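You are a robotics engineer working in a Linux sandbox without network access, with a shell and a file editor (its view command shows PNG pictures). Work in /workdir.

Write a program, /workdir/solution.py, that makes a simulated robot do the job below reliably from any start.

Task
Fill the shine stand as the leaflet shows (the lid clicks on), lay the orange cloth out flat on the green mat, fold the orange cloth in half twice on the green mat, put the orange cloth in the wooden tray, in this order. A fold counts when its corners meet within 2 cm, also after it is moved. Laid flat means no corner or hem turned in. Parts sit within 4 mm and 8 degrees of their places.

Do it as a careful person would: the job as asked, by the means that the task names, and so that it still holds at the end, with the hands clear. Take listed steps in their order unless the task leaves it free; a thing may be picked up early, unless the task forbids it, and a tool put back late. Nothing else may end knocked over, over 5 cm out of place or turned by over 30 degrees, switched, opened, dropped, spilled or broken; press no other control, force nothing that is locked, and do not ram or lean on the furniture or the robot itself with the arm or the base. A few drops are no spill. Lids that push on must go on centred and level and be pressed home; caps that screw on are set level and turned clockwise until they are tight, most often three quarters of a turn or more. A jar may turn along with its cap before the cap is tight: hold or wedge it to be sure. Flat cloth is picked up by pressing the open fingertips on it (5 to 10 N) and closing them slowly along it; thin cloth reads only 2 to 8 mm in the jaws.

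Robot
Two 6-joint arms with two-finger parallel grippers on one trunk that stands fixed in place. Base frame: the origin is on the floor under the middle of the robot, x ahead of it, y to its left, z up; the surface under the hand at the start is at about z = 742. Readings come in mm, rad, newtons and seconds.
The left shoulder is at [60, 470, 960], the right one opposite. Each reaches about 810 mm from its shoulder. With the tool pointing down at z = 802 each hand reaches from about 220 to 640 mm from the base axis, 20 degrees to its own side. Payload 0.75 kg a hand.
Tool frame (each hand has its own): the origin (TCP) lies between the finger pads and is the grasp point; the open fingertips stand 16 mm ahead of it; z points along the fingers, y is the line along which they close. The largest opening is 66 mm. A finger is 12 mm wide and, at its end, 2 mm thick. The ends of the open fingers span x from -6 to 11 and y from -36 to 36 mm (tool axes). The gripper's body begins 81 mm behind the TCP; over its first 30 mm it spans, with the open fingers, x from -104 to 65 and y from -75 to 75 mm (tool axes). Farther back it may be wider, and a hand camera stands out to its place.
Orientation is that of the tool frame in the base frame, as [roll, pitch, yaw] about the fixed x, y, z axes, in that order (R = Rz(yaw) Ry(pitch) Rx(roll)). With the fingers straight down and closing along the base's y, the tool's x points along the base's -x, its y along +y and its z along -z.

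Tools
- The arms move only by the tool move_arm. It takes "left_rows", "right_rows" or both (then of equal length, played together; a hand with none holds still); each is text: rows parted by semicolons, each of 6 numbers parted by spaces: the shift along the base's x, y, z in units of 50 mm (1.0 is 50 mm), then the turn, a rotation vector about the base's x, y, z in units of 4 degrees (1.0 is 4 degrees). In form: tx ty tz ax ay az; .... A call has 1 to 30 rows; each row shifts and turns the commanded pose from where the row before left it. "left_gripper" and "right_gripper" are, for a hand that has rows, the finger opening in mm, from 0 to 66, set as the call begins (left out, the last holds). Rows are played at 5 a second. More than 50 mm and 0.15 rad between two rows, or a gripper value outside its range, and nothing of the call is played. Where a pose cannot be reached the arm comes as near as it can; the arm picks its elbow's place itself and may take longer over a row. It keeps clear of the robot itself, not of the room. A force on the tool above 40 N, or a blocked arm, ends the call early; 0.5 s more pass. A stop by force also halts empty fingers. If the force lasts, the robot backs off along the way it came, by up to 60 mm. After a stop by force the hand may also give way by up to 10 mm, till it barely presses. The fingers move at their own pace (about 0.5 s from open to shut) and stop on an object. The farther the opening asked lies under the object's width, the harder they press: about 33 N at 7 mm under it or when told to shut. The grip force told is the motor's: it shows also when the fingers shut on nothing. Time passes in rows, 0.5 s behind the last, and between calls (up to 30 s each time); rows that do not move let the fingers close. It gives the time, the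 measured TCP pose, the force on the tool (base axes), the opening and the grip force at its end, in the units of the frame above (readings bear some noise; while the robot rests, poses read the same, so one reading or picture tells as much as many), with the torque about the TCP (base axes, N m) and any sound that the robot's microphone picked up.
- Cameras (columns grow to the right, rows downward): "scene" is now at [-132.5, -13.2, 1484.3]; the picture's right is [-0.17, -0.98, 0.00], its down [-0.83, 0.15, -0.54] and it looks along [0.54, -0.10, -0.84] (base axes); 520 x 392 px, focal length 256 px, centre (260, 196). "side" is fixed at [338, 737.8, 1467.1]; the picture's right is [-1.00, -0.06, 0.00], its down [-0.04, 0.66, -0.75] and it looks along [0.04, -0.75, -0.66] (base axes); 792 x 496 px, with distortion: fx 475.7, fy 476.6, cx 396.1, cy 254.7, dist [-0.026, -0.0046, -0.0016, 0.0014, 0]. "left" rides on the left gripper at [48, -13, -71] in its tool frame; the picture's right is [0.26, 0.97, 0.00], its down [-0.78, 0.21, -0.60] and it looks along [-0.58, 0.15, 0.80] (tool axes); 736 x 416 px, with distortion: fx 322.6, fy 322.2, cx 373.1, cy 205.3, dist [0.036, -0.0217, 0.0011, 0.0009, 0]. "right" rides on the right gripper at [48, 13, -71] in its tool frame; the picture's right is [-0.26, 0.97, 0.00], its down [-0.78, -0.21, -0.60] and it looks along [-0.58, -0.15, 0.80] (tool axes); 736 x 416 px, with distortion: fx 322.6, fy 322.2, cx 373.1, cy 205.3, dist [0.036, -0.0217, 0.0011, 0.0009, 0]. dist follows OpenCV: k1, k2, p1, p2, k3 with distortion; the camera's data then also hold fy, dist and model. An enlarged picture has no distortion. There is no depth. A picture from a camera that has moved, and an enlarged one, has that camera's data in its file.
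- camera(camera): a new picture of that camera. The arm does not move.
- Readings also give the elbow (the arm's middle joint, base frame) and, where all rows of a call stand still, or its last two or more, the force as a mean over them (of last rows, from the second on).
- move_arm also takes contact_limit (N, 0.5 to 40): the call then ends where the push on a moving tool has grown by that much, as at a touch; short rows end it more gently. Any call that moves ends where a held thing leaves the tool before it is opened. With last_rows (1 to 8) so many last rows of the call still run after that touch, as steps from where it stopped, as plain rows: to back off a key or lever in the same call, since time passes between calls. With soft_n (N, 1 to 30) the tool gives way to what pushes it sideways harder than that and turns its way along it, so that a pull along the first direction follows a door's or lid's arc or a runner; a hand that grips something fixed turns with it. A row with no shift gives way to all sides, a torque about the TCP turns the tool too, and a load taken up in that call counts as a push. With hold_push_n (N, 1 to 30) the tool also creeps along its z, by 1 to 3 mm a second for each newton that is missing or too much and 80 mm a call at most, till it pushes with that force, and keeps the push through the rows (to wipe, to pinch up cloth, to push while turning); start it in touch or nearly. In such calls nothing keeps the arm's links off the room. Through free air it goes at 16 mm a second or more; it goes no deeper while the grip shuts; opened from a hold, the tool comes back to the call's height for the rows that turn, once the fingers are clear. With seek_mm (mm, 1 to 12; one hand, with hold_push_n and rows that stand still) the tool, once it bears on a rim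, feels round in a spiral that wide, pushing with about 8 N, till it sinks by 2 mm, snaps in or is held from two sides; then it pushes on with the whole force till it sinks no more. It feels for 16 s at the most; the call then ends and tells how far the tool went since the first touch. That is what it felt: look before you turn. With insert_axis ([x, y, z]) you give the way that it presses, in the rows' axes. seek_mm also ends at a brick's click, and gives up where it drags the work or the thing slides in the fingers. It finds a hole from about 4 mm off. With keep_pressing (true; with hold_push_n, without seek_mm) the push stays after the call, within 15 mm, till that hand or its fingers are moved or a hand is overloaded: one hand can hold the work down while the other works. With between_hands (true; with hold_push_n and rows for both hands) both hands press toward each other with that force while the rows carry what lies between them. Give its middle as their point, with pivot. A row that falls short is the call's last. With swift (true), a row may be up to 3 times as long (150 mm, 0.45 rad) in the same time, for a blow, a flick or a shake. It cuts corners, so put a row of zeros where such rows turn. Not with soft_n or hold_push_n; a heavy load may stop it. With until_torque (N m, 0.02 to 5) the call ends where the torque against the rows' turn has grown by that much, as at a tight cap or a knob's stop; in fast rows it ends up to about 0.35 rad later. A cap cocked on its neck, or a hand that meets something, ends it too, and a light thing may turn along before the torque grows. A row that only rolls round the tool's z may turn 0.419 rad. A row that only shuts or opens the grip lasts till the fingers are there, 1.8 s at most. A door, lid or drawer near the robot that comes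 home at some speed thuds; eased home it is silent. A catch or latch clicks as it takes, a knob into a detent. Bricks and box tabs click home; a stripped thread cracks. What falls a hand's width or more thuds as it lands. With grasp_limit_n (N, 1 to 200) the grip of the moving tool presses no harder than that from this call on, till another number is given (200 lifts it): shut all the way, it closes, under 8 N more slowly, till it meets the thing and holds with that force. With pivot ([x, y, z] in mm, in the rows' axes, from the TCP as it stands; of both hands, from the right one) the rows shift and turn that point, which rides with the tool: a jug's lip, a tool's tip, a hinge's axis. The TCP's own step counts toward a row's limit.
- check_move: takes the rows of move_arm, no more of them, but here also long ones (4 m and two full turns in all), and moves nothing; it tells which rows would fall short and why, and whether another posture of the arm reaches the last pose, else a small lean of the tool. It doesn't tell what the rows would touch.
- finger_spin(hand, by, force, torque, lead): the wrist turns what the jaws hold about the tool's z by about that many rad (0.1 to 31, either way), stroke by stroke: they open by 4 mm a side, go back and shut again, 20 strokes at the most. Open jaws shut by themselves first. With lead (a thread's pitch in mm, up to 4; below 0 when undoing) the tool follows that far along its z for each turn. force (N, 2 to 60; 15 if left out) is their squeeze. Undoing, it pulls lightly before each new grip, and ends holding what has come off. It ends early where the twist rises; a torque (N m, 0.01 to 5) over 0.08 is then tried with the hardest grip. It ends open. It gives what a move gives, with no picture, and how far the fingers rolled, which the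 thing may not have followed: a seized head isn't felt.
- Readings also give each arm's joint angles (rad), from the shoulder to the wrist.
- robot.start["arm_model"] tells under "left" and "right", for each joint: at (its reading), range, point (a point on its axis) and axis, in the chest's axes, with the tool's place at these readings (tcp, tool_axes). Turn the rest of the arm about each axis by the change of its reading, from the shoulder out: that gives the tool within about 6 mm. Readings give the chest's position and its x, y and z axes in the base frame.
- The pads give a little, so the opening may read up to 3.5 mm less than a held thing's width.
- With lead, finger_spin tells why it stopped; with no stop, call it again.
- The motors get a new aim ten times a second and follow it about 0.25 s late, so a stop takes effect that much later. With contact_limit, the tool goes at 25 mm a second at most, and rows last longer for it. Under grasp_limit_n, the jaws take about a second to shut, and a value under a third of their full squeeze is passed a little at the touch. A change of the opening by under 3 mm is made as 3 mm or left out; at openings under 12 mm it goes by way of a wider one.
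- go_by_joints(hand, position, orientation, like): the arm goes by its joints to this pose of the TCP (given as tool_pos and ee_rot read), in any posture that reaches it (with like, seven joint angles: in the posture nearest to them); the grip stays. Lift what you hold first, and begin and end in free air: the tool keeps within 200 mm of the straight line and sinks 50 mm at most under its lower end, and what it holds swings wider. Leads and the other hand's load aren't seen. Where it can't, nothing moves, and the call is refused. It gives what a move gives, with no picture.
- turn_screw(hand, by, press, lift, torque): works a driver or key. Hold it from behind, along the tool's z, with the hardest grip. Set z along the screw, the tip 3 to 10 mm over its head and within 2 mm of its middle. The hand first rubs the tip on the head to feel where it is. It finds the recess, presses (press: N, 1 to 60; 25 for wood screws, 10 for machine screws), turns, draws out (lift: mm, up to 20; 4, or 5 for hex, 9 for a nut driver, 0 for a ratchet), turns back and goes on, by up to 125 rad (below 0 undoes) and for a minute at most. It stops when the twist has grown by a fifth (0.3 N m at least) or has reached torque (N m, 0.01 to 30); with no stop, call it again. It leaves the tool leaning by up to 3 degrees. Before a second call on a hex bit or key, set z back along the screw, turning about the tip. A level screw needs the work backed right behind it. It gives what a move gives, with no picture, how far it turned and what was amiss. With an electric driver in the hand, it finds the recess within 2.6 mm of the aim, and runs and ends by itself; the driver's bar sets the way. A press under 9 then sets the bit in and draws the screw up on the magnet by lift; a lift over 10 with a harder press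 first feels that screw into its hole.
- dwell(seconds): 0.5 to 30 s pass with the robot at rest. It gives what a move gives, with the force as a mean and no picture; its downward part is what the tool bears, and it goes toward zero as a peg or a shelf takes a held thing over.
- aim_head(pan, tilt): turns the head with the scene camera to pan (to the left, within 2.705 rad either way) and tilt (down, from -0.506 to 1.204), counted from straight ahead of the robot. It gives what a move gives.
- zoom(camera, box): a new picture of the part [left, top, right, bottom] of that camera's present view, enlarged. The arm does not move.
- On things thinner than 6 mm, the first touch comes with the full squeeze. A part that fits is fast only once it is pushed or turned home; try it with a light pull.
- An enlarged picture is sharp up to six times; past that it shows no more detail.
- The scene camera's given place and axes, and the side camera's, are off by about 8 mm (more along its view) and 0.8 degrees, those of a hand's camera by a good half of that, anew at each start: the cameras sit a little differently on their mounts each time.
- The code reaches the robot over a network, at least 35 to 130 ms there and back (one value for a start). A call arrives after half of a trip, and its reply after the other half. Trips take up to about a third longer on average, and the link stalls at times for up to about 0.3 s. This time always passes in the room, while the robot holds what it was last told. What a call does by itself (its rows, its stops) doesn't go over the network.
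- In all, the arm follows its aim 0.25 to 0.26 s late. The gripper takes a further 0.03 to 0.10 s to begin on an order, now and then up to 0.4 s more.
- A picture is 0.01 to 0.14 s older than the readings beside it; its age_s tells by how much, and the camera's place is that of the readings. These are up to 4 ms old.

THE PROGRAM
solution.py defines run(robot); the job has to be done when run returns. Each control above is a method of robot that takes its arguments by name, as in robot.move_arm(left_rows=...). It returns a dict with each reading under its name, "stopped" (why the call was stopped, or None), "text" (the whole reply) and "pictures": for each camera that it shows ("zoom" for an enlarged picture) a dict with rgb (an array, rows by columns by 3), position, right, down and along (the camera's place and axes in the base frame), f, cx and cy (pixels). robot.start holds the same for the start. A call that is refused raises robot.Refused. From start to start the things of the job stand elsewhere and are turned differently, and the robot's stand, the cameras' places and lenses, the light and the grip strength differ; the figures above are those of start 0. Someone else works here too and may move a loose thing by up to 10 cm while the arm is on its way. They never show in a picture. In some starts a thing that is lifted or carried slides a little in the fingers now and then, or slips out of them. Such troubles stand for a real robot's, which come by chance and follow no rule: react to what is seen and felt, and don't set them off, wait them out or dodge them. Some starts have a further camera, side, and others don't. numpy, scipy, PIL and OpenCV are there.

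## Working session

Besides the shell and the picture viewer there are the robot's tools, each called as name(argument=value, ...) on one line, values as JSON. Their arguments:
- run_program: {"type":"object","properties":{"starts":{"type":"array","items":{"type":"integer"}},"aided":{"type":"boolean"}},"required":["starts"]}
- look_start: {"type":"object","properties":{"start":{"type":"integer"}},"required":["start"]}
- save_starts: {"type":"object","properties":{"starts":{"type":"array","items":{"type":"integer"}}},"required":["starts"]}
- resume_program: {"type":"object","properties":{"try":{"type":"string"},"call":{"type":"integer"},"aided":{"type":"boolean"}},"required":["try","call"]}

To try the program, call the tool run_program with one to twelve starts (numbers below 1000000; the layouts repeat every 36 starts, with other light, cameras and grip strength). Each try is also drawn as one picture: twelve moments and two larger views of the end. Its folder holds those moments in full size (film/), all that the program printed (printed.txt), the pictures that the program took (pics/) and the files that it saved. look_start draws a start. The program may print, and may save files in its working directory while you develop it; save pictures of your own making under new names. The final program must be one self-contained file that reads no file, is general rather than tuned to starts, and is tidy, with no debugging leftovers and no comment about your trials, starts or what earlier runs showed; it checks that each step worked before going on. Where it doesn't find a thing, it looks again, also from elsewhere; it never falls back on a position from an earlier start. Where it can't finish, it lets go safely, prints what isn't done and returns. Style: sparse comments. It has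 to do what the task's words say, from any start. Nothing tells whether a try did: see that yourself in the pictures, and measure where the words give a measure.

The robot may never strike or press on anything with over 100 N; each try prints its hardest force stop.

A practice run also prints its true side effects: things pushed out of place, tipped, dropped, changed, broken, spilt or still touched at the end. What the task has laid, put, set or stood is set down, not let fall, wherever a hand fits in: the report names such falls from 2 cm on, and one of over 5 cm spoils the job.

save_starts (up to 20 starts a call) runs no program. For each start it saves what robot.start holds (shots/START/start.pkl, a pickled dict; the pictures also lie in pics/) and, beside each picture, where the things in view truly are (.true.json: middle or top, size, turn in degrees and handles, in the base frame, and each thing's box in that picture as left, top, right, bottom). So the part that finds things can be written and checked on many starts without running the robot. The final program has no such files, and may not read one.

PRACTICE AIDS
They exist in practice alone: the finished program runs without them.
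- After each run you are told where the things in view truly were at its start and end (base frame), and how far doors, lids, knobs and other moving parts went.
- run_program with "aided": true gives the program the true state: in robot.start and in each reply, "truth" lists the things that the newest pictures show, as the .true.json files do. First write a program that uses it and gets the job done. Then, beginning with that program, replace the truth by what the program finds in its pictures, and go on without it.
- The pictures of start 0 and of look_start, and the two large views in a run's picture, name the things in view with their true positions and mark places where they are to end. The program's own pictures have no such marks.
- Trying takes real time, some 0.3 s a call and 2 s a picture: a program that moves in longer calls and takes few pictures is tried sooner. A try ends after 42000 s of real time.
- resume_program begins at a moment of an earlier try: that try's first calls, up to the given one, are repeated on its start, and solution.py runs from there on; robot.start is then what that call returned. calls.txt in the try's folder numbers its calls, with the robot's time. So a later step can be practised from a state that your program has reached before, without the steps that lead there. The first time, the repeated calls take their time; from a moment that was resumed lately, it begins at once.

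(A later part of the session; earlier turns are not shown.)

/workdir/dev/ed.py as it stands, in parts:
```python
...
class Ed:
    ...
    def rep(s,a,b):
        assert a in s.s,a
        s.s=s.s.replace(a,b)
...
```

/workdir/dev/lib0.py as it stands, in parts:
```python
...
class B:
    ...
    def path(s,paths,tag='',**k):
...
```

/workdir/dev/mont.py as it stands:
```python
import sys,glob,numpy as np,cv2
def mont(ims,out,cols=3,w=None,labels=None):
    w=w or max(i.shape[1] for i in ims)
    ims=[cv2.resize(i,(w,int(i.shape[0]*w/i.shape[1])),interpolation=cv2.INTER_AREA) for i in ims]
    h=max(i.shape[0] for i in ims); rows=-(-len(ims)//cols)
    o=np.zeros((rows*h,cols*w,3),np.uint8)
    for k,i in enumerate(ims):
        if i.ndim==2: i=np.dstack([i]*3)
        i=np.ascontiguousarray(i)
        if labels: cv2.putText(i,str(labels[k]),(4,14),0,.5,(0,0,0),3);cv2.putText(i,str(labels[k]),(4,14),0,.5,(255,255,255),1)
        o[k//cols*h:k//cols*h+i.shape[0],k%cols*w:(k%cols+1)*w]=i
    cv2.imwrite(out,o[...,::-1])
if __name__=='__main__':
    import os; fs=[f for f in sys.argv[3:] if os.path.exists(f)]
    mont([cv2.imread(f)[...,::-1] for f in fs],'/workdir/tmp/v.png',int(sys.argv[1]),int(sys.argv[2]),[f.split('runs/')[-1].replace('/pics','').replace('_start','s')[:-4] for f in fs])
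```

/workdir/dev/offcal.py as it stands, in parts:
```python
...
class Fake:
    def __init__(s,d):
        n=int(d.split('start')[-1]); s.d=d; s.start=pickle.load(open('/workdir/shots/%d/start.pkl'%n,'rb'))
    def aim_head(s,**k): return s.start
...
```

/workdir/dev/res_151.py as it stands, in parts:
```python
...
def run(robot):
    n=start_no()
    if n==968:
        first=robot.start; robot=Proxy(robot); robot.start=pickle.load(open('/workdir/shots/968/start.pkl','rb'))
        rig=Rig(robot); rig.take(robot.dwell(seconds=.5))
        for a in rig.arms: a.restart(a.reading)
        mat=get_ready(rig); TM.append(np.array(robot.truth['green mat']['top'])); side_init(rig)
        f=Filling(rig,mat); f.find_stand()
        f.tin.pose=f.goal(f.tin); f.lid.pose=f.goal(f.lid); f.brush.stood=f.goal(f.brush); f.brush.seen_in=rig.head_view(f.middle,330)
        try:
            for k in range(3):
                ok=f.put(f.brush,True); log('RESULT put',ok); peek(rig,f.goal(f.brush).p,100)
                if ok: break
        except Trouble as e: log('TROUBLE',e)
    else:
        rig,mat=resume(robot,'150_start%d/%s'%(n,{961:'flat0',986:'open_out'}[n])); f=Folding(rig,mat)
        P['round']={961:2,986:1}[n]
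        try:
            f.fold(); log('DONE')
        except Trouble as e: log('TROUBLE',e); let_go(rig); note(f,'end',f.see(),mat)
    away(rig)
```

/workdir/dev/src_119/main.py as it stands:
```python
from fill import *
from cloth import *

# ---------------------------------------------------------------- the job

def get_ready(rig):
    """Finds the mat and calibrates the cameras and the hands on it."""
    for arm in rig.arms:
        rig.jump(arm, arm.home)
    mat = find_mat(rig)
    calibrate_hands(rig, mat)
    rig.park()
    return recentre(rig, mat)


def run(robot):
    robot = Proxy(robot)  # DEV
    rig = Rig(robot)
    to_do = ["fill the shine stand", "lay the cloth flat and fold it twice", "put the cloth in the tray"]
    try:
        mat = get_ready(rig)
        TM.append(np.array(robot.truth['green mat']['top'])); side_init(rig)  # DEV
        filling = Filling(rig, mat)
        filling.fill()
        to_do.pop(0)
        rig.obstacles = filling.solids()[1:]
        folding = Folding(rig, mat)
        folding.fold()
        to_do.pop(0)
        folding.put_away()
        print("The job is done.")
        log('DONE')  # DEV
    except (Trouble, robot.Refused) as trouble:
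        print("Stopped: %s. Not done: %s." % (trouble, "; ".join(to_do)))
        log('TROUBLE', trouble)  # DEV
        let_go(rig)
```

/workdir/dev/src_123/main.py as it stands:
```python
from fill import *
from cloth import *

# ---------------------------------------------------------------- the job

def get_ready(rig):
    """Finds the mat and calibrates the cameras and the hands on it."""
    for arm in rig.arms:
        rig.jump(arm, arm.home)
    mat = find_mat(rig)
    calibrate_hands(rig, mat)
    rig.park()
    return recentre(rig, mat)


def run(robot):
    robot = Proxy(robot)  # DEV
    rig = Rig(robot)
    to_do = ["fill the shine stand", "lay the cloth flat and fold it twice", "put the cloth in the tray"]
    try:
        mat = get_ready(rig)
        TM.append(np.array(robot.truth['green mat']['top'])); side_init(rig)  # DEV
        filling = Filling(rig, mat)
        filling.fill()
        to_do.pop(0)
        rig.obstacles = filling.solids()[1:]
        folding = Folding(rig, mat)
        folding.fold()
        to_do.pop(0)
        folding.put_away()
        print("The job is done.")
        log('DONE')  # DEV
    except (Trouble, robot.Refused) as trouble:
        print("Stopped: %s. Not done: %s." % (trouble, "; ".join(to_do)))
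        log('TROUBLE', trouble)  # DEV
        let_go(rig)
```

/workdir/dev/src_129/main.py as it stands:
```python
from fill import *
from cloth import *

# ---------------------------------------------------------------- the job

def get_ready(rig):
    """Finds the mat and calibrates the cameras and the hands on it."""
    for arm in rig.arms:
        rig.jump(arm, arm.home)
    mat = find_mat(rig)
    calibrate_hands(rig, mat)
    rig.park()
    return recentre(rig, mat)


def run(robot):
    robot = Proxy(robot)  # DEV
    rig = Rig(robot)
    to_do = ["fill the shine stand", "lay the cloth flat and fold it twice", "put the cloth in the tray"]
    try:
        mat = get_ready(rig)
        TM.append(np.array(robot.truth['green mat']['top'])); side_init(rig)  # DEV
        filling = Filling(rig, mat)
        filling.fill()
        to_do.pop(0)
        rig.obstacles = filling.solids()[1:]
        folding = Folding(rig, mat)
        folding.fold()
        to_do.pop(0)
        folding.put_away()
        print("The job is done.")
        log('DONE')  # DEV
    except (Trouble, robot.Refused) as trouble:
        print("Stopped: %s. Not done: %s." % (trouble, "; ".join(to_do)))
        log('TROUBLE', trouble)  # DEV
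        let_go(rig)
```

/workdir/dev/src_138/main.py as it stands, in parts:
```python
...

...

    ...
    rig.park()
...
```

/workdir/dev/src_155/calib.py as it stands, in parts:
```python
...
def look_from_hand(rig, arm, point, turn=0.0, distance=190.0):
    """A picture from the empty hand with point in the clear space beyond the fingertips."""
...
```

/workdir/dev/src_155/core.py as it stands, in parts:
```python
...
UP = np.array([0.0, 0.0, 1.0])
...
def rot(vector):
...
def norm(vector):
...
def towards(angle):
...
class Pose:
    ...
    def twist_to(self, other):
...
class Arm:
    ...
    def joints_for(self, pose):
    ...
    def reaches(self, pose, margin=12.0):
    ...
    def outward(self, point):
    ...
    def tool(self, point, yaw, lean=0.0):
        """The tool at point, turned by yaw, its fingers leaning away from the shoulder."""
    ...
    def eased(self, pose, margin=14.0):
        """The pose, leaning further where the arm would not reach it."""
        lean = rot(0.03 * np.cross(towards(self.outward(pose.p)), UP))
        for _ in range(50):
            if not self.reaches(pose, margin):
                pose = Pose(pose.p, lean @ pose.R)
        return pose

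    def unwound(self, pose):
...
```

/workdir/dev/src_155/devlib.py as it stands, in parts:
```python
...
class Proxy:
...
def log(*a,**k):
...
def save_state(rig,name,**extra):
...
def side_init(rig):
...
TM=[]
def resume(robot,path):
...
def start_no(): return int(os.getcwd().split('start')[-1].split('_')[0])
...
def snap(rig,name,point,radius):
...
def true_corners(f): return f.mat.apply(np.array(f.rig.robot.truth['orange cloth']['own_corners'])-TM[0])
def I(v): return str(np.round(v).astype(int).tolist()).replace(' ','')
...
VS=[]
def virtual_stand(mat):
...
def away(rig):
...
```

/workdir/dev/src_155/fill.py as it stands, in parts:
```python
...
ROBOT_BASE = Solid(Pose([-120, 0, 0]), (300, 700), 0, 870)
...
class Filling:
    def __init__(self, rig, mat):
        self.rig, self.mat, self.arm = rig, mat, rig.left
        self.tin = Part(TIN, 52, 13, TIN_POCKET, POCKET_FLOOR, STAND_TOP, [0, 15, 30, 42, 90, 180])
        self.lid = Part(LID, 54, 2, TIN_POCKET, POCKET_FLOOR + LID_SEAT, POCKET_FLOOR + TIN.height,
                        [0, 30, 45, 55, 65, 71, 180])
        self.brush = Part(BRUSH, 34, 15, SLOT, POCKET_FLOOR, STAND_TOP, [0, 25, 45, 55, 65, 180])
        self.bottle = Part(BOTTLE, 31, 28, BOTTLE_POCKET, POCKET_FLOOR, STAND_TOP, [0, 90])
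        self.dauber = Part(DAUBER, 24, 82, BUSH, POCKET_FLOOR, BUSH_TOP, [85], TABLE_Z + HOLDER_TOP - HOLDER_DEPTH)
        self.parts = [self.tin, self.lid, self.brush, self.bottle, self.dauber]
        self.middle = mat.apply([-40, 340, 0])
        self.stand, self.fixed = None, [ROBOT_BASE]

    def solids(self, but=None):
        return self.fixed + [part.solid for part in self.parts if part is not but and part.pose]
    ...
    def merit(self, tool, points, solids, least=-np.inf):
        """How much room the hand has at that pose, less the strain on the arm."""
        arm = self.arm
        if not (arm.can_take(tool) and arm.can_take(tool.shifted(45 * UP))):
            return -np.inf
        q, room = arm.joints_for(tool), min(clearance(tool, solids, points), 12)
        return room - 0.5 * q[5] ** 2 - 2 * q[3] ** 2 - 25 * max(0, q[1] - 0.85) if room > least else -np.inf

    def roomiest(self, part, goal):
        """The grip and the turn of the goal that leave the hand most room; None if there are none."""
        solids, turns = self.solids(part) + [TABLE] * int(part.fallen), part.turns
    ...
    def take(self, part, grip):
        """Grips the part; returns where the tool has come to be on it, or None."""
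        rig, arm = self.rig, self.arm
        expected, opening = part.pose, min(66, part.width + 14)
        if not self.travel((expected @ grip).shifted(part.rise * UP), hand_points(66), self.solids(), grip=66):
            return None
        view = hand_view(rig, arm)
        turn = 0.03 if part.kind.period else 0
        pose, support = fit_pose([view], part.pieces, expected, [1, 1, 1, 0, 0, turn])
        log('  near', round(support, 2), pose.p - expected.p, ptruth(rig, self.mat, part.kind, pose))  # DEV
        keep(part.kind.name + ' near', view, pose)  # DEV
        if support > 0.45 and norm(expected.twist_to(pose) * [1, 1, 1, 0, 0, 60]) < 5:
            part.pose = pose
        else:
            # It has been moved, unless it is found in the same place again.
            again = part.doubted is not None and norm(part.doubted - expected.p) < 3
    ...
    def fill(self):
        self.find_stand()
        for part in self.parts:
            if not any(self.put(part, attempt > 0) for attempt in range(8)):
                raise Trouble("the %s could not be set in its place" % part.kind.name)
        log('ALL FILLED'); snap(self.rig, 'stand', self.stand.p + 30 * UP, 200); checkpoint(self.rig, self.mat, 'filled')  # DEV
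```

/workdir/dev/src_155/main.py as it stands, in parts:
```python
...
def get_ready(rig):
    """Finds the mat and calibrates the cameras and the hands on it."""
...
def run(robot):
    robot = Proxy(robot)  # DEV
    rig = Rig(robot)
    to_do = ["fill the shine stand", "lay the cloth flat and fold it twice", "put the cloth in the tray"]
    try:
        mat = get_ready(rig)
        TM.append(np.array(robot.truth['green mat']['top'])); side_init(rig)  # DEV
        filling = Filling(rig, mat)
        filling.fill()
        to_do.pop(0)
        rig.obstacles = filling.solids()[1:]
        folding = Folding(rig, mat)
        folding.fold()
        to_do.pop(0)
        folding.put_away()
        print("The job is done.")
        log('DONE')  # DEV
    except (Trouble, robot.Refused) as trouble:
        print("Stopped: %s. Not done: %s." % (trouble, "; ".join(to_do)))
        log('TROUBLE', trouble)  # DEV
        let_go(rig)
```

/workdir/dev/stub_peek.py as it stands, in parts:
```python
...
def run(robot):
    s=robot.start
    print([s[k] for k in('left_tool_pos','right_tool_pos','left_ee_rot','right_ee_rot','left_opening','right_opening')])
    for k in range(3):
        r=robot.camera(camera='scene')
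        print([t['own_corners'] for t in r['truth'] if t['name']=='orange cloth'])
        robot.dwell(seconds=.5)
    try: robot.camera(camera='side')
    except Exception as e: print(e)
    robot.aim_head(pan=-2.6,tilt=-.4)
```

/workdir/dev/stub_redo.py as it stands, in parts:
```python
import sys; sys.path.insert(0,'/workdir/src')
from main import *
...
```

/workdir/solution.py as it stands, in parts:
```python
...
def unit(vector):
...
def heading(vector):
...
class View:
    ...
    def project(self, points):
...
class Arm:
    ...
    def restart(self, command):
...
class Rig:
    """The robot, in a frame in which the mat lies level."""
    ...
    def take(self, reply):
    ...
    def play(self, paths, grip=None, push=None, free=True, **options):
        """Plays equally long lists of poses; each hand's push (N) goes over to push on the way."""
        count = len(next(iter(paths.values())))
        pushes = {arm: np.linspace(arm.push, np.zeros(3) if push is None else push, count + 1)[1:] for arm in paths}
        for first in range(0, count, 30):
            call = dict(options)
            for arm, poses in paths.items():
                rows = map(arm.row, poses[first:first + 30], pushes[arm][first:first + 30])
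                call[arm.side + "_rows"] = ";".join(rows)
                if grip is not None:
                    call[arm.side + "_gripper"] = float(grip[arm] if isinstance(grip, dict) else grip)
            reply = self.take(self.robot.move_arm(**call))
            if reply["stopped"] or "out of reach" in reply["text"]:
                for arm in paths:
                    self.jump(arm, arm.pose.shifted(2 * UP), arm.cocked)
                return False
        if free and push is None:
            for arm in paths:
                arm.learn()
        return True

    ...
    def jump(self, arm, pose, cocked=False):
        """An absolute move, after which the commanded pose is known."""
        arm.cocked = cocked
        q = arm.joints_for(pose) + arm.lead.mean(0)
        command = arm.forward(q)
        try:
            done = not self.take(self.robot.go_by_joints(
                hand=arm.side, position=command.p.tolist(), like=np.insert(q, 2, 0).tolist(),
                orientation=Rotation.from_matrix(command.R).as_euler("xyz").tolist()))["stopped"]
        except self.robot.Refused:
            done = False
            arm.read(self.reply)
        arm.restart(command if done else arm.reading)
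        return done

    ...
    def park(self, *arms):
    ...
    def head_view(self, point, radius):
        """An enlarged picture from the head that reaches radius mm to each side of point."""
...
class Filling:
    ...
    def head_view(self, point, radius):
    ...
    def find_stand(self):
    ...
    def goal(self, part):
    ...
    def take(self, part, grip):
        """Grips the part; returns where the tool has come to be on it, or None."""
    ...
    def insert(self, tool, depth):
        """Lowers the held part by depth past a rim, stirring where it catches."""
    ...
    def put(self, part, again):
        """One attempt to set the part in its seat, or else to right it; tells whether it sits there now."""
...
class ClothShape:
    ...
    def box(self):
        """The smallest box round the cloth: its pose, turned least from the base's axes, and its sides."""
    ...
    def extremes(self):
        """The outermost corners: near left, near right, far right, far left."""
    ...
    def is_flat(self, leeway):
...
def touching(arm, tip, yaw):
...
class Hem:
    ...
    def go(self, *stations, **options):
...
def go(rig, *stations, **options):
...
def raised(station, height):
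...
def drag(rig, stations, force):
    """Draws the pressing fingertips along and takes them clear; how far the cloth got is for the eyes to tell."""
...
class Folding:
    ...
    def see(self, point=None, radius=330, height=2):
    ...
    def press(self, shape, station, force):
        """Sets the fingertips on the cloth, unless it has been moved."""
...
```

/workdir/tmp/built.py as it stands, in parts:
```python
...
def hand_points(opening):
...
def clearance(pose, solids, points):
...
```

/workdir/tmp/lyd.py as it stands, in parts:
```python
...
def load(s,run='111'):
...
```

```bash
cd /workdir; cat > dev/res_157.py <<'EOF'
import sys; sys.path.insert(0,'/workdir/src')
from main import *
def run(robot):
    n=start_no()
    robot=Proxy(robot); robot.start=pickle.load(open('/workdir/shots/%d/start.pkl'%n,'rb'))
    rig=Rig(robot); rig.take(robot.dwell(seconds=.5))
    for a in rig.arms: a.restart(a.reading)
    mat=get_ready(rig); TM.append(np.array(robot.truth['green mat']['top'])); side_init(rig)
    f=Filling(rig,mat); f.find_stand()
    f.tin.pose=f.goal(f.tin); f.lid.pose=f.goal(f.lid); f.brush.stood=f.goal(f.brush); f.brush.seen_in=rig.head_view(f.middle,330)
    save_state(rig,'ready',mat=mat,true_mat=TM[0])
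    n0=len(robot.calls)
    try:
        for k in range(2):
            ok=f.put(f.brush,True); log('RESULT put',ok)
            if ok: break
    except Trouble as e: log('TROUBLE',e)
    for i,(name,k,r) in enumerate(robot.calls[n0:]):
        if name in('move_arm','go_by_joints'): log('J',n0+i+1,name,np.round(r['left_tool_pos']),[round(v,2) for v in r['left_joint angles']],np.round(r['left_elbow']))
    f.rig=None; f.arm=None; pickle.dump(f,open('filling.pkl','wb'))
    away(rig)
EOF
cp dev/res_157.py solution.py; python3 -c "import solution"
```

```text
(no output)
```

resume_program(try="156_start1020", call=146, aided=true)

```text
start 1020: the program ran to its end; ended at 343 s after 62 calls; force stops 0; side effects: none; picture: runs/158_start1020/film.png
truly, at the start (base frame, mm): small wax tin middle [349.0, 92.0, 754.0], turned -71.0 degrees; white lotion bottle middle [372.0, 274.0, 775.0], turned 178.0 degrees; red shine brush middle [445.0, 120.0, 755.0], turned -109.0 degrees; dauber middle [455.0, 230.0, 797.0], turned -90.0 degrees; blue tin lid middle [451.0, 293.0, 745.0], turned 69.0 degrees; orange cloth middle [505.0, -187.0, 753.0], its own corners [[593.0, -87.0, 744.0], [657.0, -232.0, 743.0], [455.0, -328.0, 743.0], [330.0, -96.0, 743.0]], 52% lying open; green mat top [545.0, -200.0, 742.0], turned -90.0 degrees; wooden tray top [515.0, -550.0, 745.0], turned -90.0 degrees; steel shank middle [405.0, 350.0, 762.0], turned 0.0 degrees
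truly, at the end (base frame, mm): small wax tin middle [545.0, 174.0, 762.0], turned -38.0 degrees; white lotion bottle middle [372.0, 274.0, 775.0], turned 178.0 degrees; red shine brush middle [332.0, 131.0, 755.0], turned -68.0 degrees; dauber middle [455.0, 230.0, 797.0], turned -90.0 degrees; blue tin lid middle [545.0, 174.0, 774.0], turned 95.0 degrees; orange cloth middle [505.0, -187.0, 753.0], its own corners [[593.0, -87.0, 744.0], [657.0, -232.0, 743.0], [455.0, -328.0, 743.0], [330.0, -96.0, 743.0]], 52% lying open; green mat top [545.0, -200.0, 742.0], turned -90.0 degrees; wooden tray top [515.0, -550.0, 745.0], turned -90.0 degrees
```

```bash
cd /workdir; cut -c1-330 runs/158_start1020/log.txt | tail -45; sed -n 1,40p src/clear.py
```

```text
left 7 7 [0.13, 0.15, 0.13, 0.16, 0.12, 0.16, 0.18] [1.0, 0.3, -0.1, -0.5, -0.2, -0.2, -0.4, 1.7, 1.3, 0.8, -0.1, 0.6, 1.7, -0.1, 0.6] 61 0.14
right 7 7 [0.11, 0.24, 0.1, 0.08, 0.08, 0.15, 0.1] [-1.1, 0.2, -0.5, 0.6, 0.7, -0.5, -1.1, -1.0, 1.7, 1.2, 0.2, -0.5, 1.0, -0.1, -0.2] 60 0.21
    dauber 0.69
stand 0.7 [ 25.4 325.2  -2. ] [ 25.5 325.3  -2. ] 0.08
state ready at call 38
    brush 0.97    bottle 1.0    dauber 0.67
  fallen 240 0.98 [333.6 127.3 754.8] [-0.1 -0.1  1. ] TRUE -0.2 -0.6 0.2 t0
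plan brush [-13.  10.  -8.  12. -28.]
lean 0
TEXT 45 left hand out of reach, approached as far as the arm can: row 14 (row 14: joint 5 at its end (1 is at the shoulder); short by 7.0 mm and 0.017 rad)
TEXT 47 left hand out of reach, approached as far as the arm can: row 1 (row 1: joint 5 at its end (1 is at the shoulder); short by 23.0 mm and 0.017 rad)
RESULT put False
    brush 0.96    bottle 1.0    dauber 0.67
  fallen 240 0.99 [333.5 127.3 755. ] [-0.1 -0.1  1. ] TRUE -0.1 -0.5 0.0 t0
plan brush [-13.  10.  -8.  12. -28.]
lean 0
TEXT 56 left hand out of reach, approached as far as the arm can: row 14 (row 14: joint 5 at its end (1 is at the shoulder); short by 5.0 mm and 0.017 rad)
TEXT sing 57 left q4 1.48 span 598 [('withdraw', 343), ('put', 522)]
TEXT 58 left hand out of reach, approached as far as the arm can: row 1 (row 1: joint 5 at its end (1 is at the shoulder); short by 25.0 mm and 0.017 rad)
RESULT put False
J 40 move_arm [327. 158. 887.] [0.85, 0.3, 0.0, 1.76, 0.02, 1.07, -0.92] [ 156.  360. 1229.]
J 42 move_arm [304. 134. 886.] [0.93, 0.32, 0.0, 1.74, 0.02, 1.08, 0.46] [ 150.  349. 1226.]
J 44 move_arm [ 279.  470. 1027.] [-0.02, -0.46, 0.0, 2.12, 0.02, 1.48, 0.01] [ -19.  469. 1256.]
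J 45 move_arm [ 334.  120. 1029.] [0.99, 0.68, 0.0, 0.73, -0.24, 2.19, -0.22] [ 188.  273. 1156.]
J 46 go_by_joints [ 334.  119. 1028.] [0.99, 0.68, 0.0, 0.72, -0.24, 2.19, -0.22] [ 189.  273. 1155.]
J 47 move_arm [ 334.  120. 1029.] [0.99, 0.68, 0.0, 0.72, -0.24, 2.19, -0.22] [ 189.  273. 1155.]
J 48 go_by_joints [ 334.  119. 1028.] [0.99, 0.68, 0.0, 0.73, -0.24, 2.19, -0.22] [ 189.  273. 1155.]
J 49 move_arm [ 283.  471. 1031.] [-0.02, -0.45, 0.0, 2.1, 0.02, 1.49, 0.01] [ -16.  468. 1256.]
J 51 move_arm [326. 157. 887.] [0.86, 0.3, 0.0, 1.76, 0.02, 1.07, -0.92] [ 156.  360. 1229.]
J 53 move_arm [305. 134. 886.] [0.93, 0.32, 0.0, 1.74, 0.02, 1.09, 0.47] [ 150.  348. 1226.]
J 55 move_arm [ 281.  470. 1029.] [-0.02, -0.45, 0.0, 2.11, 0.02, 1.49, 0.01] [ -16.  468. 1256.]
J 56 move_arm [ 337.  121. 1029.] [0.99, 0.69, 0.0, 0.72, -0.25, 2.19, -0.24] [ 190.  272. 1154.]
J 57 go_by_joints [ 337.  120. 1029.] [0.99, 0.69, 0.0, 0.72, -0.25, 2.19, -0.24] [ 190.  272. 1154.]
J 58 move_arm [ 337.  121. 1030.] [0.99, 0.69, 0.0, 0.72, -0.25, 2.19, -0.24] [ 190.  272. 1154.]
J 59 go_by_joints [ 337.  120. 1029.] [0.99, 0.69, 0.0, 0.72, -0.25, 2.19, -0.24] [ 190.  272. 1154.]
J 60 move_arm [ 284.  474. 1026.] [-0.04, -0.43, 0.0, 2.11, 0.02, 1.48, -0.01] [ -12.  467. 1257.]
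from core import *

# ---------------------------------------------------------------- clearance

class Solid:
    """An upright box with rounded upright edges, from the table to top; a cylinder if half is zero."""

    def __init__(self, pose, half, radius, top):
        self.pose, self.half, self.radius, self.top = pose, np.array(half, float), radius, top

    def covers(self, point):
        return box_distance(self.pose.local(point), self.half, self.radius) < 0

    def distance(self, points):
        side = box_distance(self.pose.local(points), self.half, self.radius)
        above = points[:, 2] - self.top
        return np.where((side > 0) & (above > 0), np.hypot(side, above), np.maximum(side, above))


def post(point, radius, top):
    return Solid(Pose(point), (0, 0), radius, top)


def block(low, high, pitch=14.0):
    axes = [np.linspace(a, b, int(np.ceil(abs(b - a) / pitch)) + 1) for a, b in zip(low, high)]
    return np.stack(np.meshgrid(*axes), -1).reshape(-1, 3)


HAND_BODY = [block((-38, -76, -112), (32, 76, -78)), block((-110, -24, -160), (-38, 24, -81)),
             block((30, -30, -90), (64, 30, -56)), block((-40, -38, -230), (36, 38, -112), 24)]


def hand_pieces(opening):
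    """The hand as convex clouds of points in the tool's frame."""
    finger = np.concatenate([block((-5 - 0.32 * back, opening / 2, 16 - back),
                                   (10 + 0.28 * back, opening / 2 + min(2.5 + 0.57 * back, 42), 16 - back), 7)
                             for back in (0, 4, 9, 16, 25, 36, 49, 64, 80)])
    return [finger, finger * [1, -1, 1]] + HAND_BODY
```

```bash
cd /workdir; ls runs/156_start1018/pics/*zoom.png | xargs -n1 basename | tr '\n' ' '; echo; awk '$1>150{printf "%s:%s:%s ", $1,$2,$4}' runs/156_start1018/calls.txt | sed 's/move_arm/m/g; s/camera/c/g; s/zoom/Z/g' | tr ' ' '\n' | grep Z | tr '\n' ' '; echo; awk '$4=="go_by_joints"{printf "%s:%s ", $1,$2}' runs/156_start1015/calls.txt;  echo; awk '$1>55 && $1<150{printf "%s:%s:%s ", $1,$2,$4}' runs/156_start1015/calls.txt | sed 's/move_arm/m/g; s/camera/c/g; s/zoom/Z/g'
```

```text
007_zoom.png 034_zoom.png 035_zoom.png 042_zoom.png 054_zoom.png 066_zoom.png 067_zoom.png 079_zoom.png 100_zoom.png 101_zoom.png 114_zoom.png 127_zoom.png 128_zoom.png 138_zoom.png 153_zoom.png 154_zoom.png 166_zoom.png 179_zoom.png 180_zoom.png 187_zoom.png 202_zoom.png 208_zoom.png 215_zoom.png 219_zoom.png 226_zoom.png 228_zoom.png 235_zoom.png 250_zoom.png 256_zoom.png 262_zoom.png 268_zoom.png 274_zoom.png 276_zoom.png 283_zoom.png 297_zoom.png 301_zoom.png 316_zoom.png 322_zoom.png 336_zoom.png 341_zoom.png 348_zoom.png 354_zoom.png 363_zoom.png 370_zoom.png 376_zoom.png 383_zoom.png 389_zoom.png 402_zoom.png 409_zoom.png 415_zoom.png 433_zoom.png 439_zoom.png 444_zoom.png 445_zoom.png 446_zoom.png 452_zoom.png 459_zoom.png 460_zoom.png 465_zoom.png 476_zoom.png 483_zoom.png 
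153:205.9:Z 154:206.0:Z 160:213.8:Z 173:241.5:Z 179:249.5:Z 185:257.9:Z 189:264.0:Z 195:272.6:Z 197:273.5:Z 203:281.1:Z 216:312.2:Z 222:320.0:Z 228:328.4:Z 233:335.2:Z 239:343.8:Z 241:344.6:Z 247:352.4:Z 260:380.0:Z 264:385.6:Z 277:412.1:Z 283:420.1:Z 296:451.7:Z 301:458.5:Z 307:467.1:Z 313:474.9:Z 321:489.5:Z 328:502.2:Z 334:509.3:Z 340:522.8:Z 346:532.2:Z 358:550.9:Z 365:566.5:Z 370:577.0:Z 387:601.1:Z 393:608.3:Z 398:615.5:Z 399:615.6:Z 400:615.7:Z 406:623.8:Z 412:635.6:Z 413:635.7:Z 418:643.1:Z 429:665.5:Z 435:676.9:Z 
1:1.8 2:3.5 83:115.3 268:401.4 294:446.9 304:466.6 311:476.5 
56:76.8:Z 57:83.0:m 58:83.0:c 59:84.0:m 60:85.0:m 61:86.2:m 62:87.5:m 63:88.5:m 64:92.1:m 65:92.2:c 66:92.3:Z 67:93.6:m 68:94.6:m 69:95.6:m 70:97.0:m 71:98.5:m 72:99.5:m 73:100.8:m 74:102.4:m 75:104.8:m 76:106.2:m 77:107.6:m 78:109.0:m 79:110.4:m 80:111.8:m 81:113.2:m 82:114.5:m 83:115.3:go_by_joints 84:117.1:m 85:118.7:m 86:118.8:c 87:121.6:m 88:121.7:Z 89:125.7:m 90:125.8:c 91:129.2:m 92:129.3:c 93:131.6:m 94:137.9:m 95:138.0:c 96:138.8:m 97:139.8:m 98:140.8:m 99:142.1:m 100:143.4:m 101:144.5:m 102:146.7:m 103:146.8:c 104:146.9:Z 105:148.3:m 106:149.3:m 107:150.3:m 108:151.7:m 109:153.1:m 110:154.1:m 111:154.9:m 112:156.6:m 113:158.4:m 114:159.8:m 115:161.3:m 116:162.7:m 117:164.5:m 118:166.5:m 119:166.6:c 120:169.4:m 121:169.5:Z 122:169.7:Z 123:175.8:m 124:175.9:c 125:177.3:m 126:178.3:m 127:179.7:m 128:181.0:m 129:182.0:m 130:185.3:m 131:185.4:c 132:185.5:Z 133:186.6:m 134:187.6:m 135:188.6:m 136:190.0:m 137:193.2:m 138:194.4:m 139:195.4:m 140:196.8:m 141:198.6:m 142:198.7:c 143:202.5:m 144:202.6:Z 145:202.7:Z 146:207.6:m 147:207.7:c 148:209.1:m 149:210.1:m 
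```

```bash
cd /workdir; P=runs/156_start1018/pics; python3 dev/mont.py 3 520 $P/180_zoom.png $P/202_zoom.png $P/215_zoom.png $P/226_zoom.png $P/250_zoom.png $P/274_zoom.png $P/297_zoom.png $P/316_zoom.png $P/336_zoom.png $P/348_zoom.png $P/376_zoom.png $P/444_zoom.png
```

```text
(no output)
```

View /workdir/tmp/v.png

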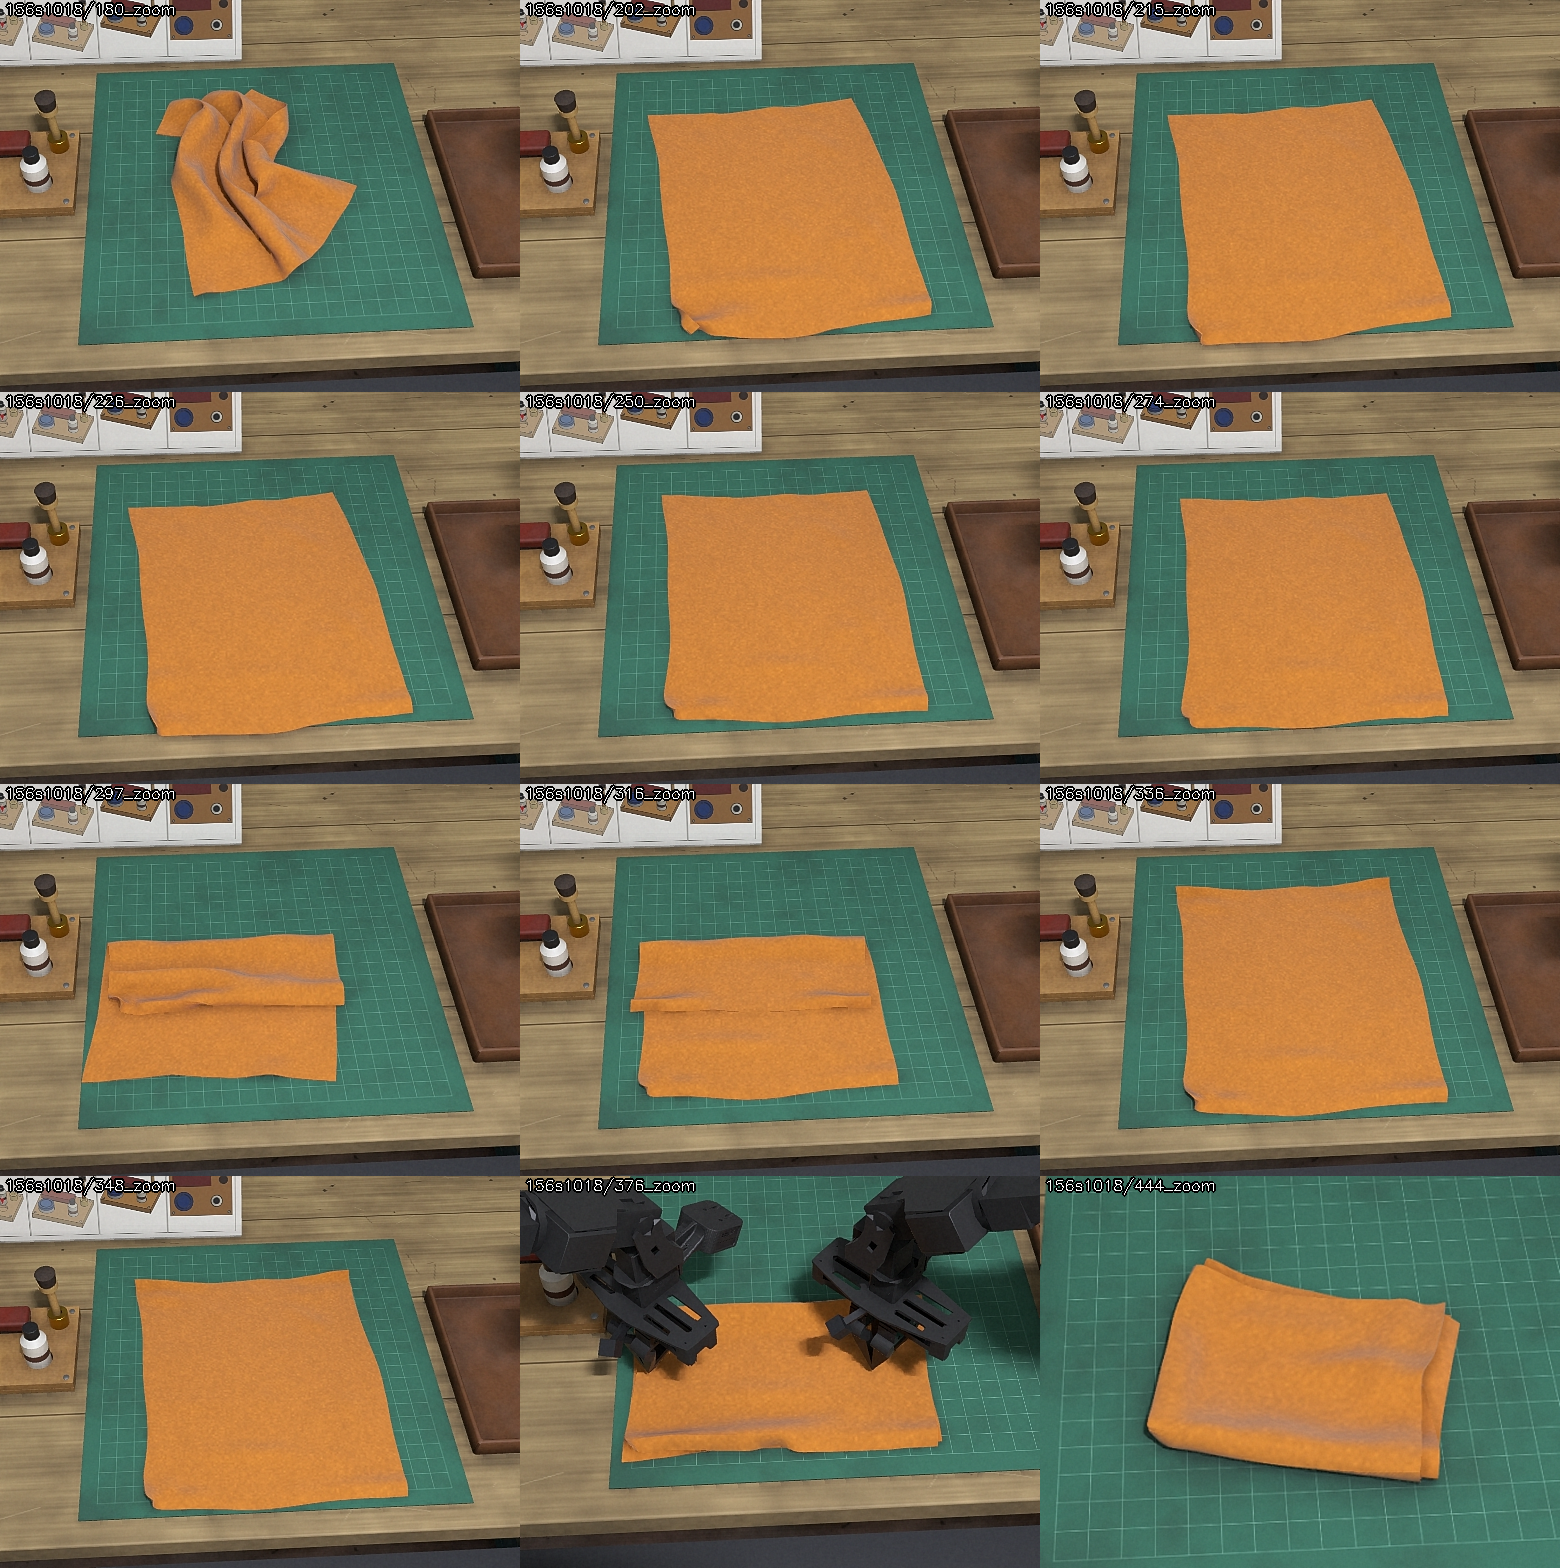

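```bash
cd /workdir; PYTHONPATH=dev python3 - <<'EOF'
from ed import Ed
with Ed('src/core.py') as e:
    e.rep('''        """The pose, leaning further where the arm would not reach it."""
        lean = rot(0.03 * np.cross(towards(self.outward(pose.p)), UP))
        for _ in range(50):
            if not self.reaches(pose, margin):
                pose = Pose(pose.p, lean @ pose.R)
        return pose
''','''        """The pose, leaning further where the arm would not reach it or the wrist not bend so far."""
        lean = rot(0.03 * np.cross(towards(self.outward(pose.p)), UP))
        for _ in range(50):
            if self.reaches(pose, margin) and self.joints_for(pose)[4] < self.limits[4, 1] - 0.08:
                break
            pose = Pose(pose.p, lean @ pose.R)
        return pose
''')
with Ed('src/fill.py') as e:
    e.rep('''        self.stand, self.fixed = None, [ROBOT_BASE]
''','''        self.stand, self.fixed = None, [ROBOT_BASE]
        self.shunned = []  # poses on the way to which the arm has stopped short
''')
    e.rep('''        q, room = arm.joints_for(tool), min(clearance(tool, solids, points), 12)
        return room - 0.5 * q[5] ** 2 - 2 * q[3] ** 2 - 25 * max(0, q[1] - 0.85) if room > least else -np.inf
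''','''        q, room = arm.joints_for(tool), min(clearance(tool, solids, points), 12)
        strain = 0.5 * q[5] ** 2 + 2 * q[3] ** 2 + 25 * max(0, q[1] - 0.85)
        strain += 25 * sum(norm(tool.twist_to(pose) * [1, 1, 1, 100, 100, 100]) < 30 for pose in self.shunned)
        return room - strain if room > least else -np.inf
''')
    e.rep('''hand_points(66), self.solids(), grip=66):
            return None
''','''hand_points(66), self.solids(), grip=66):
            self.shunned.append(expected @ grip)
            return None
''')
    e.rep("for attempt in range(8))","for attempt in range(10))")
EOF
cat > dev/res_159.py <<'EOF'
import sys; sys.path.insert(0,'/workdir/src')
from main import *
def run(robot):
    n=start_no()
    if n==1020:
        rig,mat=resume(robot,'158_start1020/ready'); f=pickle.load(open('/workdir/runs/158_start1020/filling.pkl','rb')); f.rig=rig; f.arm=rig.left; f.shunned=[]
        try:
            for part in f.parts[2:]:
                for k in range(4):
                    ok=f.put(part,k>0 or part is f.brush); log('RESULT put',part.kind.name,ok)
                    if ok: break
        except Trouble as e: log('TROUBLE',e)
    else:
        robot=Proxy(robot); robot.start=pickle.load(open('/workdir/shots/%d/start.pkl'%n,'rb'))
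        rig=Rig(robot); rig.take(robot.dwell(seconds=.5))
        for a in rig.arms: a.restart(a.reading)
        mat=get_ready(rig); TM.append(np.array(robot.truth['green mat']['top']))
        save_state(rig,'ready',mat=mat,true_mat=TM[0])
    away(rig)
EOF
python3 dev/build.py tmp/built.py && python3 dev/lint.py tmp/built.py; cp dev/res_159.py solution.py; python3 -c "
import solution,pickle
s=pickle.load(open('shots/1020/start.pkl','rb')); print(s['arm_model']['left']['range'])"; head -3 runs/158_start1020/calls.txt; sed -n '144,149p;182,187p' runs/158_start1020/calls.txt
```

```text
undefined set() lines 2386
[[-3.05433, 3.05433], [-1.81514, 1.22173], [0.0, 0.0], [0.03491, 3.10669], [-3.05433, 3.05433], [-1.8326, 2.19911], [-3.05433, 3.05433]]
1 2.0 s go_by_joints
2 3.7 s go_by_joints
3 4.9 s aim_head
144 238.0 s move_arm
145 239.4 s move_arm
146 245.8 s move_arm
147 246.8 s dwell
148 247.6 s go_by_joints
149 248.4 s go_by_joints
182 289.8 s camera
183 292.8 s move_arm
184 292.9 s zoom
185 293.0 s zoom
186 297.4 s move_arm
187 297.5 s camera
```

save_starts(starts=[1018])

```text
shots/1018: start.pkl, pics/000_scene.true.json, pics/000_right.true.json, pics/000_left.true.json, pics/000_side.true.json
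```

resume_program(try="158_start1020", call=184, aided=true)

```text
start 1020: the program ran to its end; ended at 410 s after 78 calls; force stops 0; side effects: none; picture: runs/160_start1020/film.png
truly, at the start (base frame, mm): small wax tin middle [349.0, 92.0, 754.0], turned -71.0 degrees; white lotion bottle middle [372.0, 274.0, 775.0], turned 178.0 degrees; red shine brush middle [445.0, 120.0, 755.0], turned -109.0 degrees; dauber middle [455.0, 230.0, 797.0], turned -90.0 degrees; blue tin lid middle [451.0, 293.0, 745.0], turned 69.0 degrees; orange cloth middle [505.0, -187.0, 753.0], its own corners [[593.0, -87.0, 744.0], [657.0, -232.0, 743.0], [455.0, -328.0, 743.0], [330.0, -96.0, 743.0]], 52% lying open; green mat top [545.0, -200.0, 742.0], turned -90.0 degrees; wooden tray top [515.0, -550.0, 745.0], turned -90.0 degrees; steel shank middle [405.0, 350.0, 762.0], turned 0.0 degrees
truly, at the end (base frame, mm): small wax tin middle [545.0, 174.0, 762.0], turned -38.0 degrees; white lotion bottle middle [545.0, 81.0, 783.0], turned -168.0 degrees; red shine brush middle [607.0, 149.0, 763.0], turned 90.0 degrees; dauber middle [607.0, 58.0, 801.0], turned -76.0 degrees; blue tin lid middle [545.0, 174.0, 774.0], turned 95.0 degrees; orange cloth middle [505.0, -187.0, 753.0], its own corners [[593.0, -87.0, 744.0], [657.0, -232.0, 743.0], [455.0, -328.0, 743.0], [330.0, -96.0, 743.0]], 52% lying open; green mat top [545.0, -200.0, 742.0], turned -90.0 degrees; wooden tray top [515.0, -550.0, 745.0], turned -90.0 degrees
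```

resume_program(try="156_start1018", call=154, aided=true)

```text
start 1018: the program ran to its end; ended at 247 s after 31 calls; force stops 0; side effects: none; picture: runs/161_start1018/film.png
truly, at the start (base frame, mm): small wax tin middle [313.0, 166.0, 754.0], turned 143.0 degrees; white lotion bottle middle [367.0, 383.0, 775.0], turned 167.0 degrees; red shine brush middle [405.0, 229.0, 755.0], turned -80.0 degrees; dauber middle [405.0, 330.0, 797.0], turned -90.0 degrees; blue tin lid middle [320.0, 289.0, 745.0], turned -137.0 degrees; orange cloth middle [512.0, -77.0, 753.0], its own corners [[587.0, 33.0, 743.0], [668.0, -104.0, 743.0], [482.0, -224.0, 743.0], [328.0, -10.0, 745.0]], 52% lying open; green mat top [495.0, -100.0, 742.0], turned -90.0 degrees; wooden tray top [465.0, -450.0, 745.0], turned -90.0 degrees; steel shank middle [355.0, 450.0, 762.0], turned 0.0 degrees; cork filler middle [460.0, 450.0, 762.0], turned 0.0 degrees; pale heel lift middle [355.0, 541.0, 763.0], turned -90.0 degrees; dark heel lift middle [460.0, 541.0, 763.0], turned -90.0 degrees
truly, at the end (base frame, mm): small wax tin middle [495.0, 276.0, 762.0], turned 159.0 degrees; white lotion bottle middle [496.0, 181.0, 783.0], turned 167.0 degrees; red shine brush middle [555.0, 251.0, 763.0], turned -90.0 degrees; dauber middle [554.0, 160.0, 801.0], turned -92.0 degrees; blue tin lid middle [495.0, 276.0, 774.0], turned -152.0 degrees; orange cloth middle [512.0, -77.0, 753.0], its own corners [[587.0, 33.0, 743.0], [668.0, -104.0, 743.0], [482.0, -224.0, 743.0], [328.0, -10.0, 745.0]], 52% lying open; green mat top [495.0, -100.0, 742.0], turned -90.0 degrees
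```

```bash
cd /workdir; cat > dev/tuck.py <<'EOF'
import sys; sys.path.insert(0,'/workdir/src')
from main import *
def ready(robot):
    rig,mat=resume(robot,'161_start1018/ready'); rig.take(rig.robot.dwell(seconds=.5))
    for a in rig.arms: a.restart(a.reading); rig.jump(a,a.home)
    virtual_stand(mat); rig.obstacles=list(VS)
    return rig,mat,Folding(rig,mat)
def look(f,name,close=True):
    s=f.see(); c=true_corners(f); k=s.extremes()[0]
    log('RESULT',name,'true',I(c-f.mat.p),'sides',I(norm(c-np.roll(c,-1,0))),'seen',I(k.p-f.mat.p),'flat',s.is_flat(0))
    snap(f.rig,name,k.p+[15,-15,0],70)
    if close:
        v=look_from_hand(f.rig,f.left,k.p,distance=150); f.rig.park()
        x,y=np.int32(v.project(k.p)); cv2.imwrite('v_%s_h.png'%name,np.uint8(np.clip(v.rgb[max(y-90,0):y+90,max(x-120,0):x+120,::-1],0,255)))
    return s
def run(robot):
    rig,mat,f=ready(robot)
    s=look(f,'a0'); left,right=rig.arms
    # press on the tuck and draw it inward
    for n,force in enumerate((2,6)):
        k=s.extremes()[0]; box=s.box()[0]; inward=box.R@unit([1,-1,0]); p=k.p+inward*7
        def at(d,z=2): return {left:touching(left,p+inward*d+z*UP,heading(inward)+np.pi/2)}
        go(rig,raised(at(0),110),grip=0); f.press(None,at(0),force)
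        drag(rig,[at(d) for d in range(4,30,4)],force)
        s=look(f,'b%d'%n)
    away(rig)
EOF
cp dev/tuck.py solution.py; python3 -c "import solution"; cat src/pair.py; grep -n "def look_from_hand" -A16 src/calib.py
```

```text
from core import *
from clear import *

# ---------------------------------------------------------------- two hands on one hem

TILTS, ROLLS = np.radians(np.arange(-78, 79, 2.0)), np.radians(np.arange(-78, 79, 2.0))


def lean_costs(arm, tip, frame, side, tilt, roll):
    """For each tilt along the hem, the cost of the best lean across it with which the arm reaches tip."""
    tilts, rolls = np.meshgrid(TILTS, ROLLS, indexing="ij")
    back = np.stack([np.cos(tilts) * np.sin(rolls), np.sin(tilts), np.cos(tilts) * np.cos(rolls)], -1) @ frame.R.T
    excess = arm.overreach(tip + (HAND + FINGERTIP[2]) * back, -back)
    level = 400 if tip[2] < MAT_Z + 8 else 1
    weights = (1, level) if side % 2 else (level, 1)
    cost = weights[0] * (tilts - tilt) ** 2 + weights[1] * (rolls - roll) ** 2 + 10 * excess
    return cost.min(1), ROLLS[cost.argmin(1)]


def finger_pose(frame, tip, side, tilt, roll):
    """The tool with its fingertips at tip and its bracket turned by side right angles from the frame's x."""
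    axes = frame.R @ rot_y(roll) @ rot([-tilt, 0, 0]) @ rot_z(side * np.pi / 2) @ TOOL_DOWN
    return Pose(tip - axes @ FINGERTIP + 6 * abs(axes[2, 0]) * UP, axes)


def hand_at(arm, frame, spot, side, roll=0.0, tilt=0.0):
    tip = frame.apply(spot)
    costs, rolls = lean_costs(arm, tip, frame, side, tilt, roll)
    return finger_pose(frame, tip, side, TILTS[costs.argmin()], rolls[costs.argmin()])


def hands_at(arms, frame, spots, roll=0.0, sides=(1, -1), tilts=(0, 0)):
    """Poses for the hands on the frame's +y and -y side, leaning no more than reach and room ask."""
    tips = frame.apply(spots)
    height = tips[:, 2].min() - MAT_Z
    (first, rolls_a), (second, rolls_b) = (lean_costs(arm, tip, frame, side, tilt, roll)
                                           for arm, tip, side, tilt in zip(arms, tips, sides, tilts))
    a, b = np.meshgrid(TILTS, TILTS, indexing="ij")
    room = norm(tips[0] - tips[1]) * np.cos((a + b) / 2) + np.where(a > b, 90, 220) * (a - b) - 146
    room -= 45 * (sides[0] == sides[1])
    grazing = np.maximum(np.maximum(a, -b) - 0.55 - height / 150, 0)
    i, j = np.unravel_index((first[:, None] + second + 0.02 * np.maximum(-room, 0) + 50 * grazing).argmin(), a.shape)
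    return {arms[0]: finger_pose(frame, tips[0], sides[0], TILTS[i], rolls_a[i]),
            arms[1]: finger_pose(frame, tips[1], sides[1], TILTS[j], rolls_b[j])}
144:def look_from_hand(rig, arm, point, turn=0.0, distance=190.0):
145-    """A picture from the empty hand with point in the clear space beyond the fingertips."""
146-    yaw = arm.outward(point) + turn
147-    pose = arm.easy_tool(point + distance * UP, yaw)
148-    for _ in range(4):
149-        camera = pose @ arm.mount(arm.calibration)
150-        pose = arm.easy_tool(pose.p + point - camera.apply(distance * unit([0, -0.25, 1])), yaw)
151-        pose = arm.easy_tool(at_height(pose.p, max(pose.p[2], TABLE_Z + 145)), yaw)
152-    rig.move({arm: [pose]}, grip=66, rest=3)
153-    return hand_view(rig, arm)
154-
155-
156-def fit_fingers(arm, views):
157-    """Places the camera on its mount by the outline of the fingers, which are dark in all views."""
158-    brightness = blur(np.percentile([view.rgb.max(2) for view in views], 70, axis=0), 0.7)
159-    dark, light = np.percentile(brightness, [20, 70])
160-    points, tangents = finger_edges(arm.opening)
```

resume_program(try="156_start1018", call=195, aided=true)

```text
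start 1018: the program ran to its end; ended at 330 s after 36 calls; force stops 0; side effects: none; picture: runs/162_start1018/film.png
truly, at the start (base frame, mm): small wax tin middle [313.0, 166.0, 754.0], turned 143.0 degrees; white lotion bottle middle [367.0, 383.0, 775.0], turned 167.0 degrees; red shine brush middle [405.0, 229.0, 755.0], turned -80.0 degrees; dauber middle [405.0, 330.0, 797.0], turned -90.0 degrees; blue tin lid middle [320.0, 289.0, 745.0], turned -137.0 degrees; orange cloth middle [512.0, -77.0, 753.0], its own corners [[587.0, 33.0, 743.0], [668.0, -104.0, 743.0], [482.0, -224.0, 743.0], [328.0, -10.0, 745.0]], 52% lying open; green mat top [495.0, -100.0, 742.0], turned -90.0 degrees; wooden tray top [465.0, -450.0, 745.0], turned -90.0 degrees; steel shank middle [355.0, 450.0, 762.0], turned 0.0 degrees; cork filler middle [460.0, 450.0, 762.0], turned 0.0 degrees; pale heel lift middle [355.0, 541.0, 763.0], turned -90.0 degrees; dark heel lift middle [460.0, 541.0, 763.0], turned -90.0 degrees
truly, at the end (base frame, mm): small wax tin middle [495.0, 276.0, 762.0], turned 159.0 degrees; white lotion bottle middle [496.0, 181.0, 783.0], turned 167.0 degrees; red shine brush middle [555.0, 251.0, 763.0], turned -90.0 degrees; dauber middle [554.0, 160.0, 801.0], turned -92.0 degrees; blue tin lid middle [495.0, 276.0, 774.0], turned -152.0 degrees; orange cloth middle [451.0, -95.0, 743.0], its own corners [[622.0, 72.0, 744.0], [639.0, -216.0, 743.0], [285.0, -253.0, 743.0], [279.0, 20.0, 752.0]], 99% lying open; green mat top [495.0, -100.0, 742.0], turned -90.0 degrees; wooden tray top [465.0, -450.0, 745.0], turned -90.0 degrees
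```

```bash
cd /workdir; R=runs/162_start1018; grep -E "RESULT|is_flat" $R/log.txt; python3 dev/mont.py 3 400 $R/v_a0.png $R/v_b0.png $R/v_b1.png $R/v_a0_h.png $R/v_b0_h.png $R/v_b1_h.png
```

```text
is_flat [285,354,287,352] [4,2,2,2] [112,91,95,85] 0 1.012
RESULT a0 true [[128,171,2],[143,-117,1],[-211,-152,1],[-221,132,17]] sides [289,356,285,352] seen [-223,131,0] flat False
is_flat [279,354,287,352] [6,2,2,2] [104,91,95,84] 0 1.008
RESULT b0 true [[128,171,2],[143,-117,1],[-211,-152,1],[-220,129,16]] sides [289,356,282,351] seen [-222,126,0] flat False
is_flat [275,354,287,342] [7,2,2,2] [109,91,95,84] 7 0.999
RESULT b1 true [[128,171,2],[143,-117,1],[-211,-152,1],[-215,121,10]] sides [289,356,273,347] seen [-212,122,0] flat False
```

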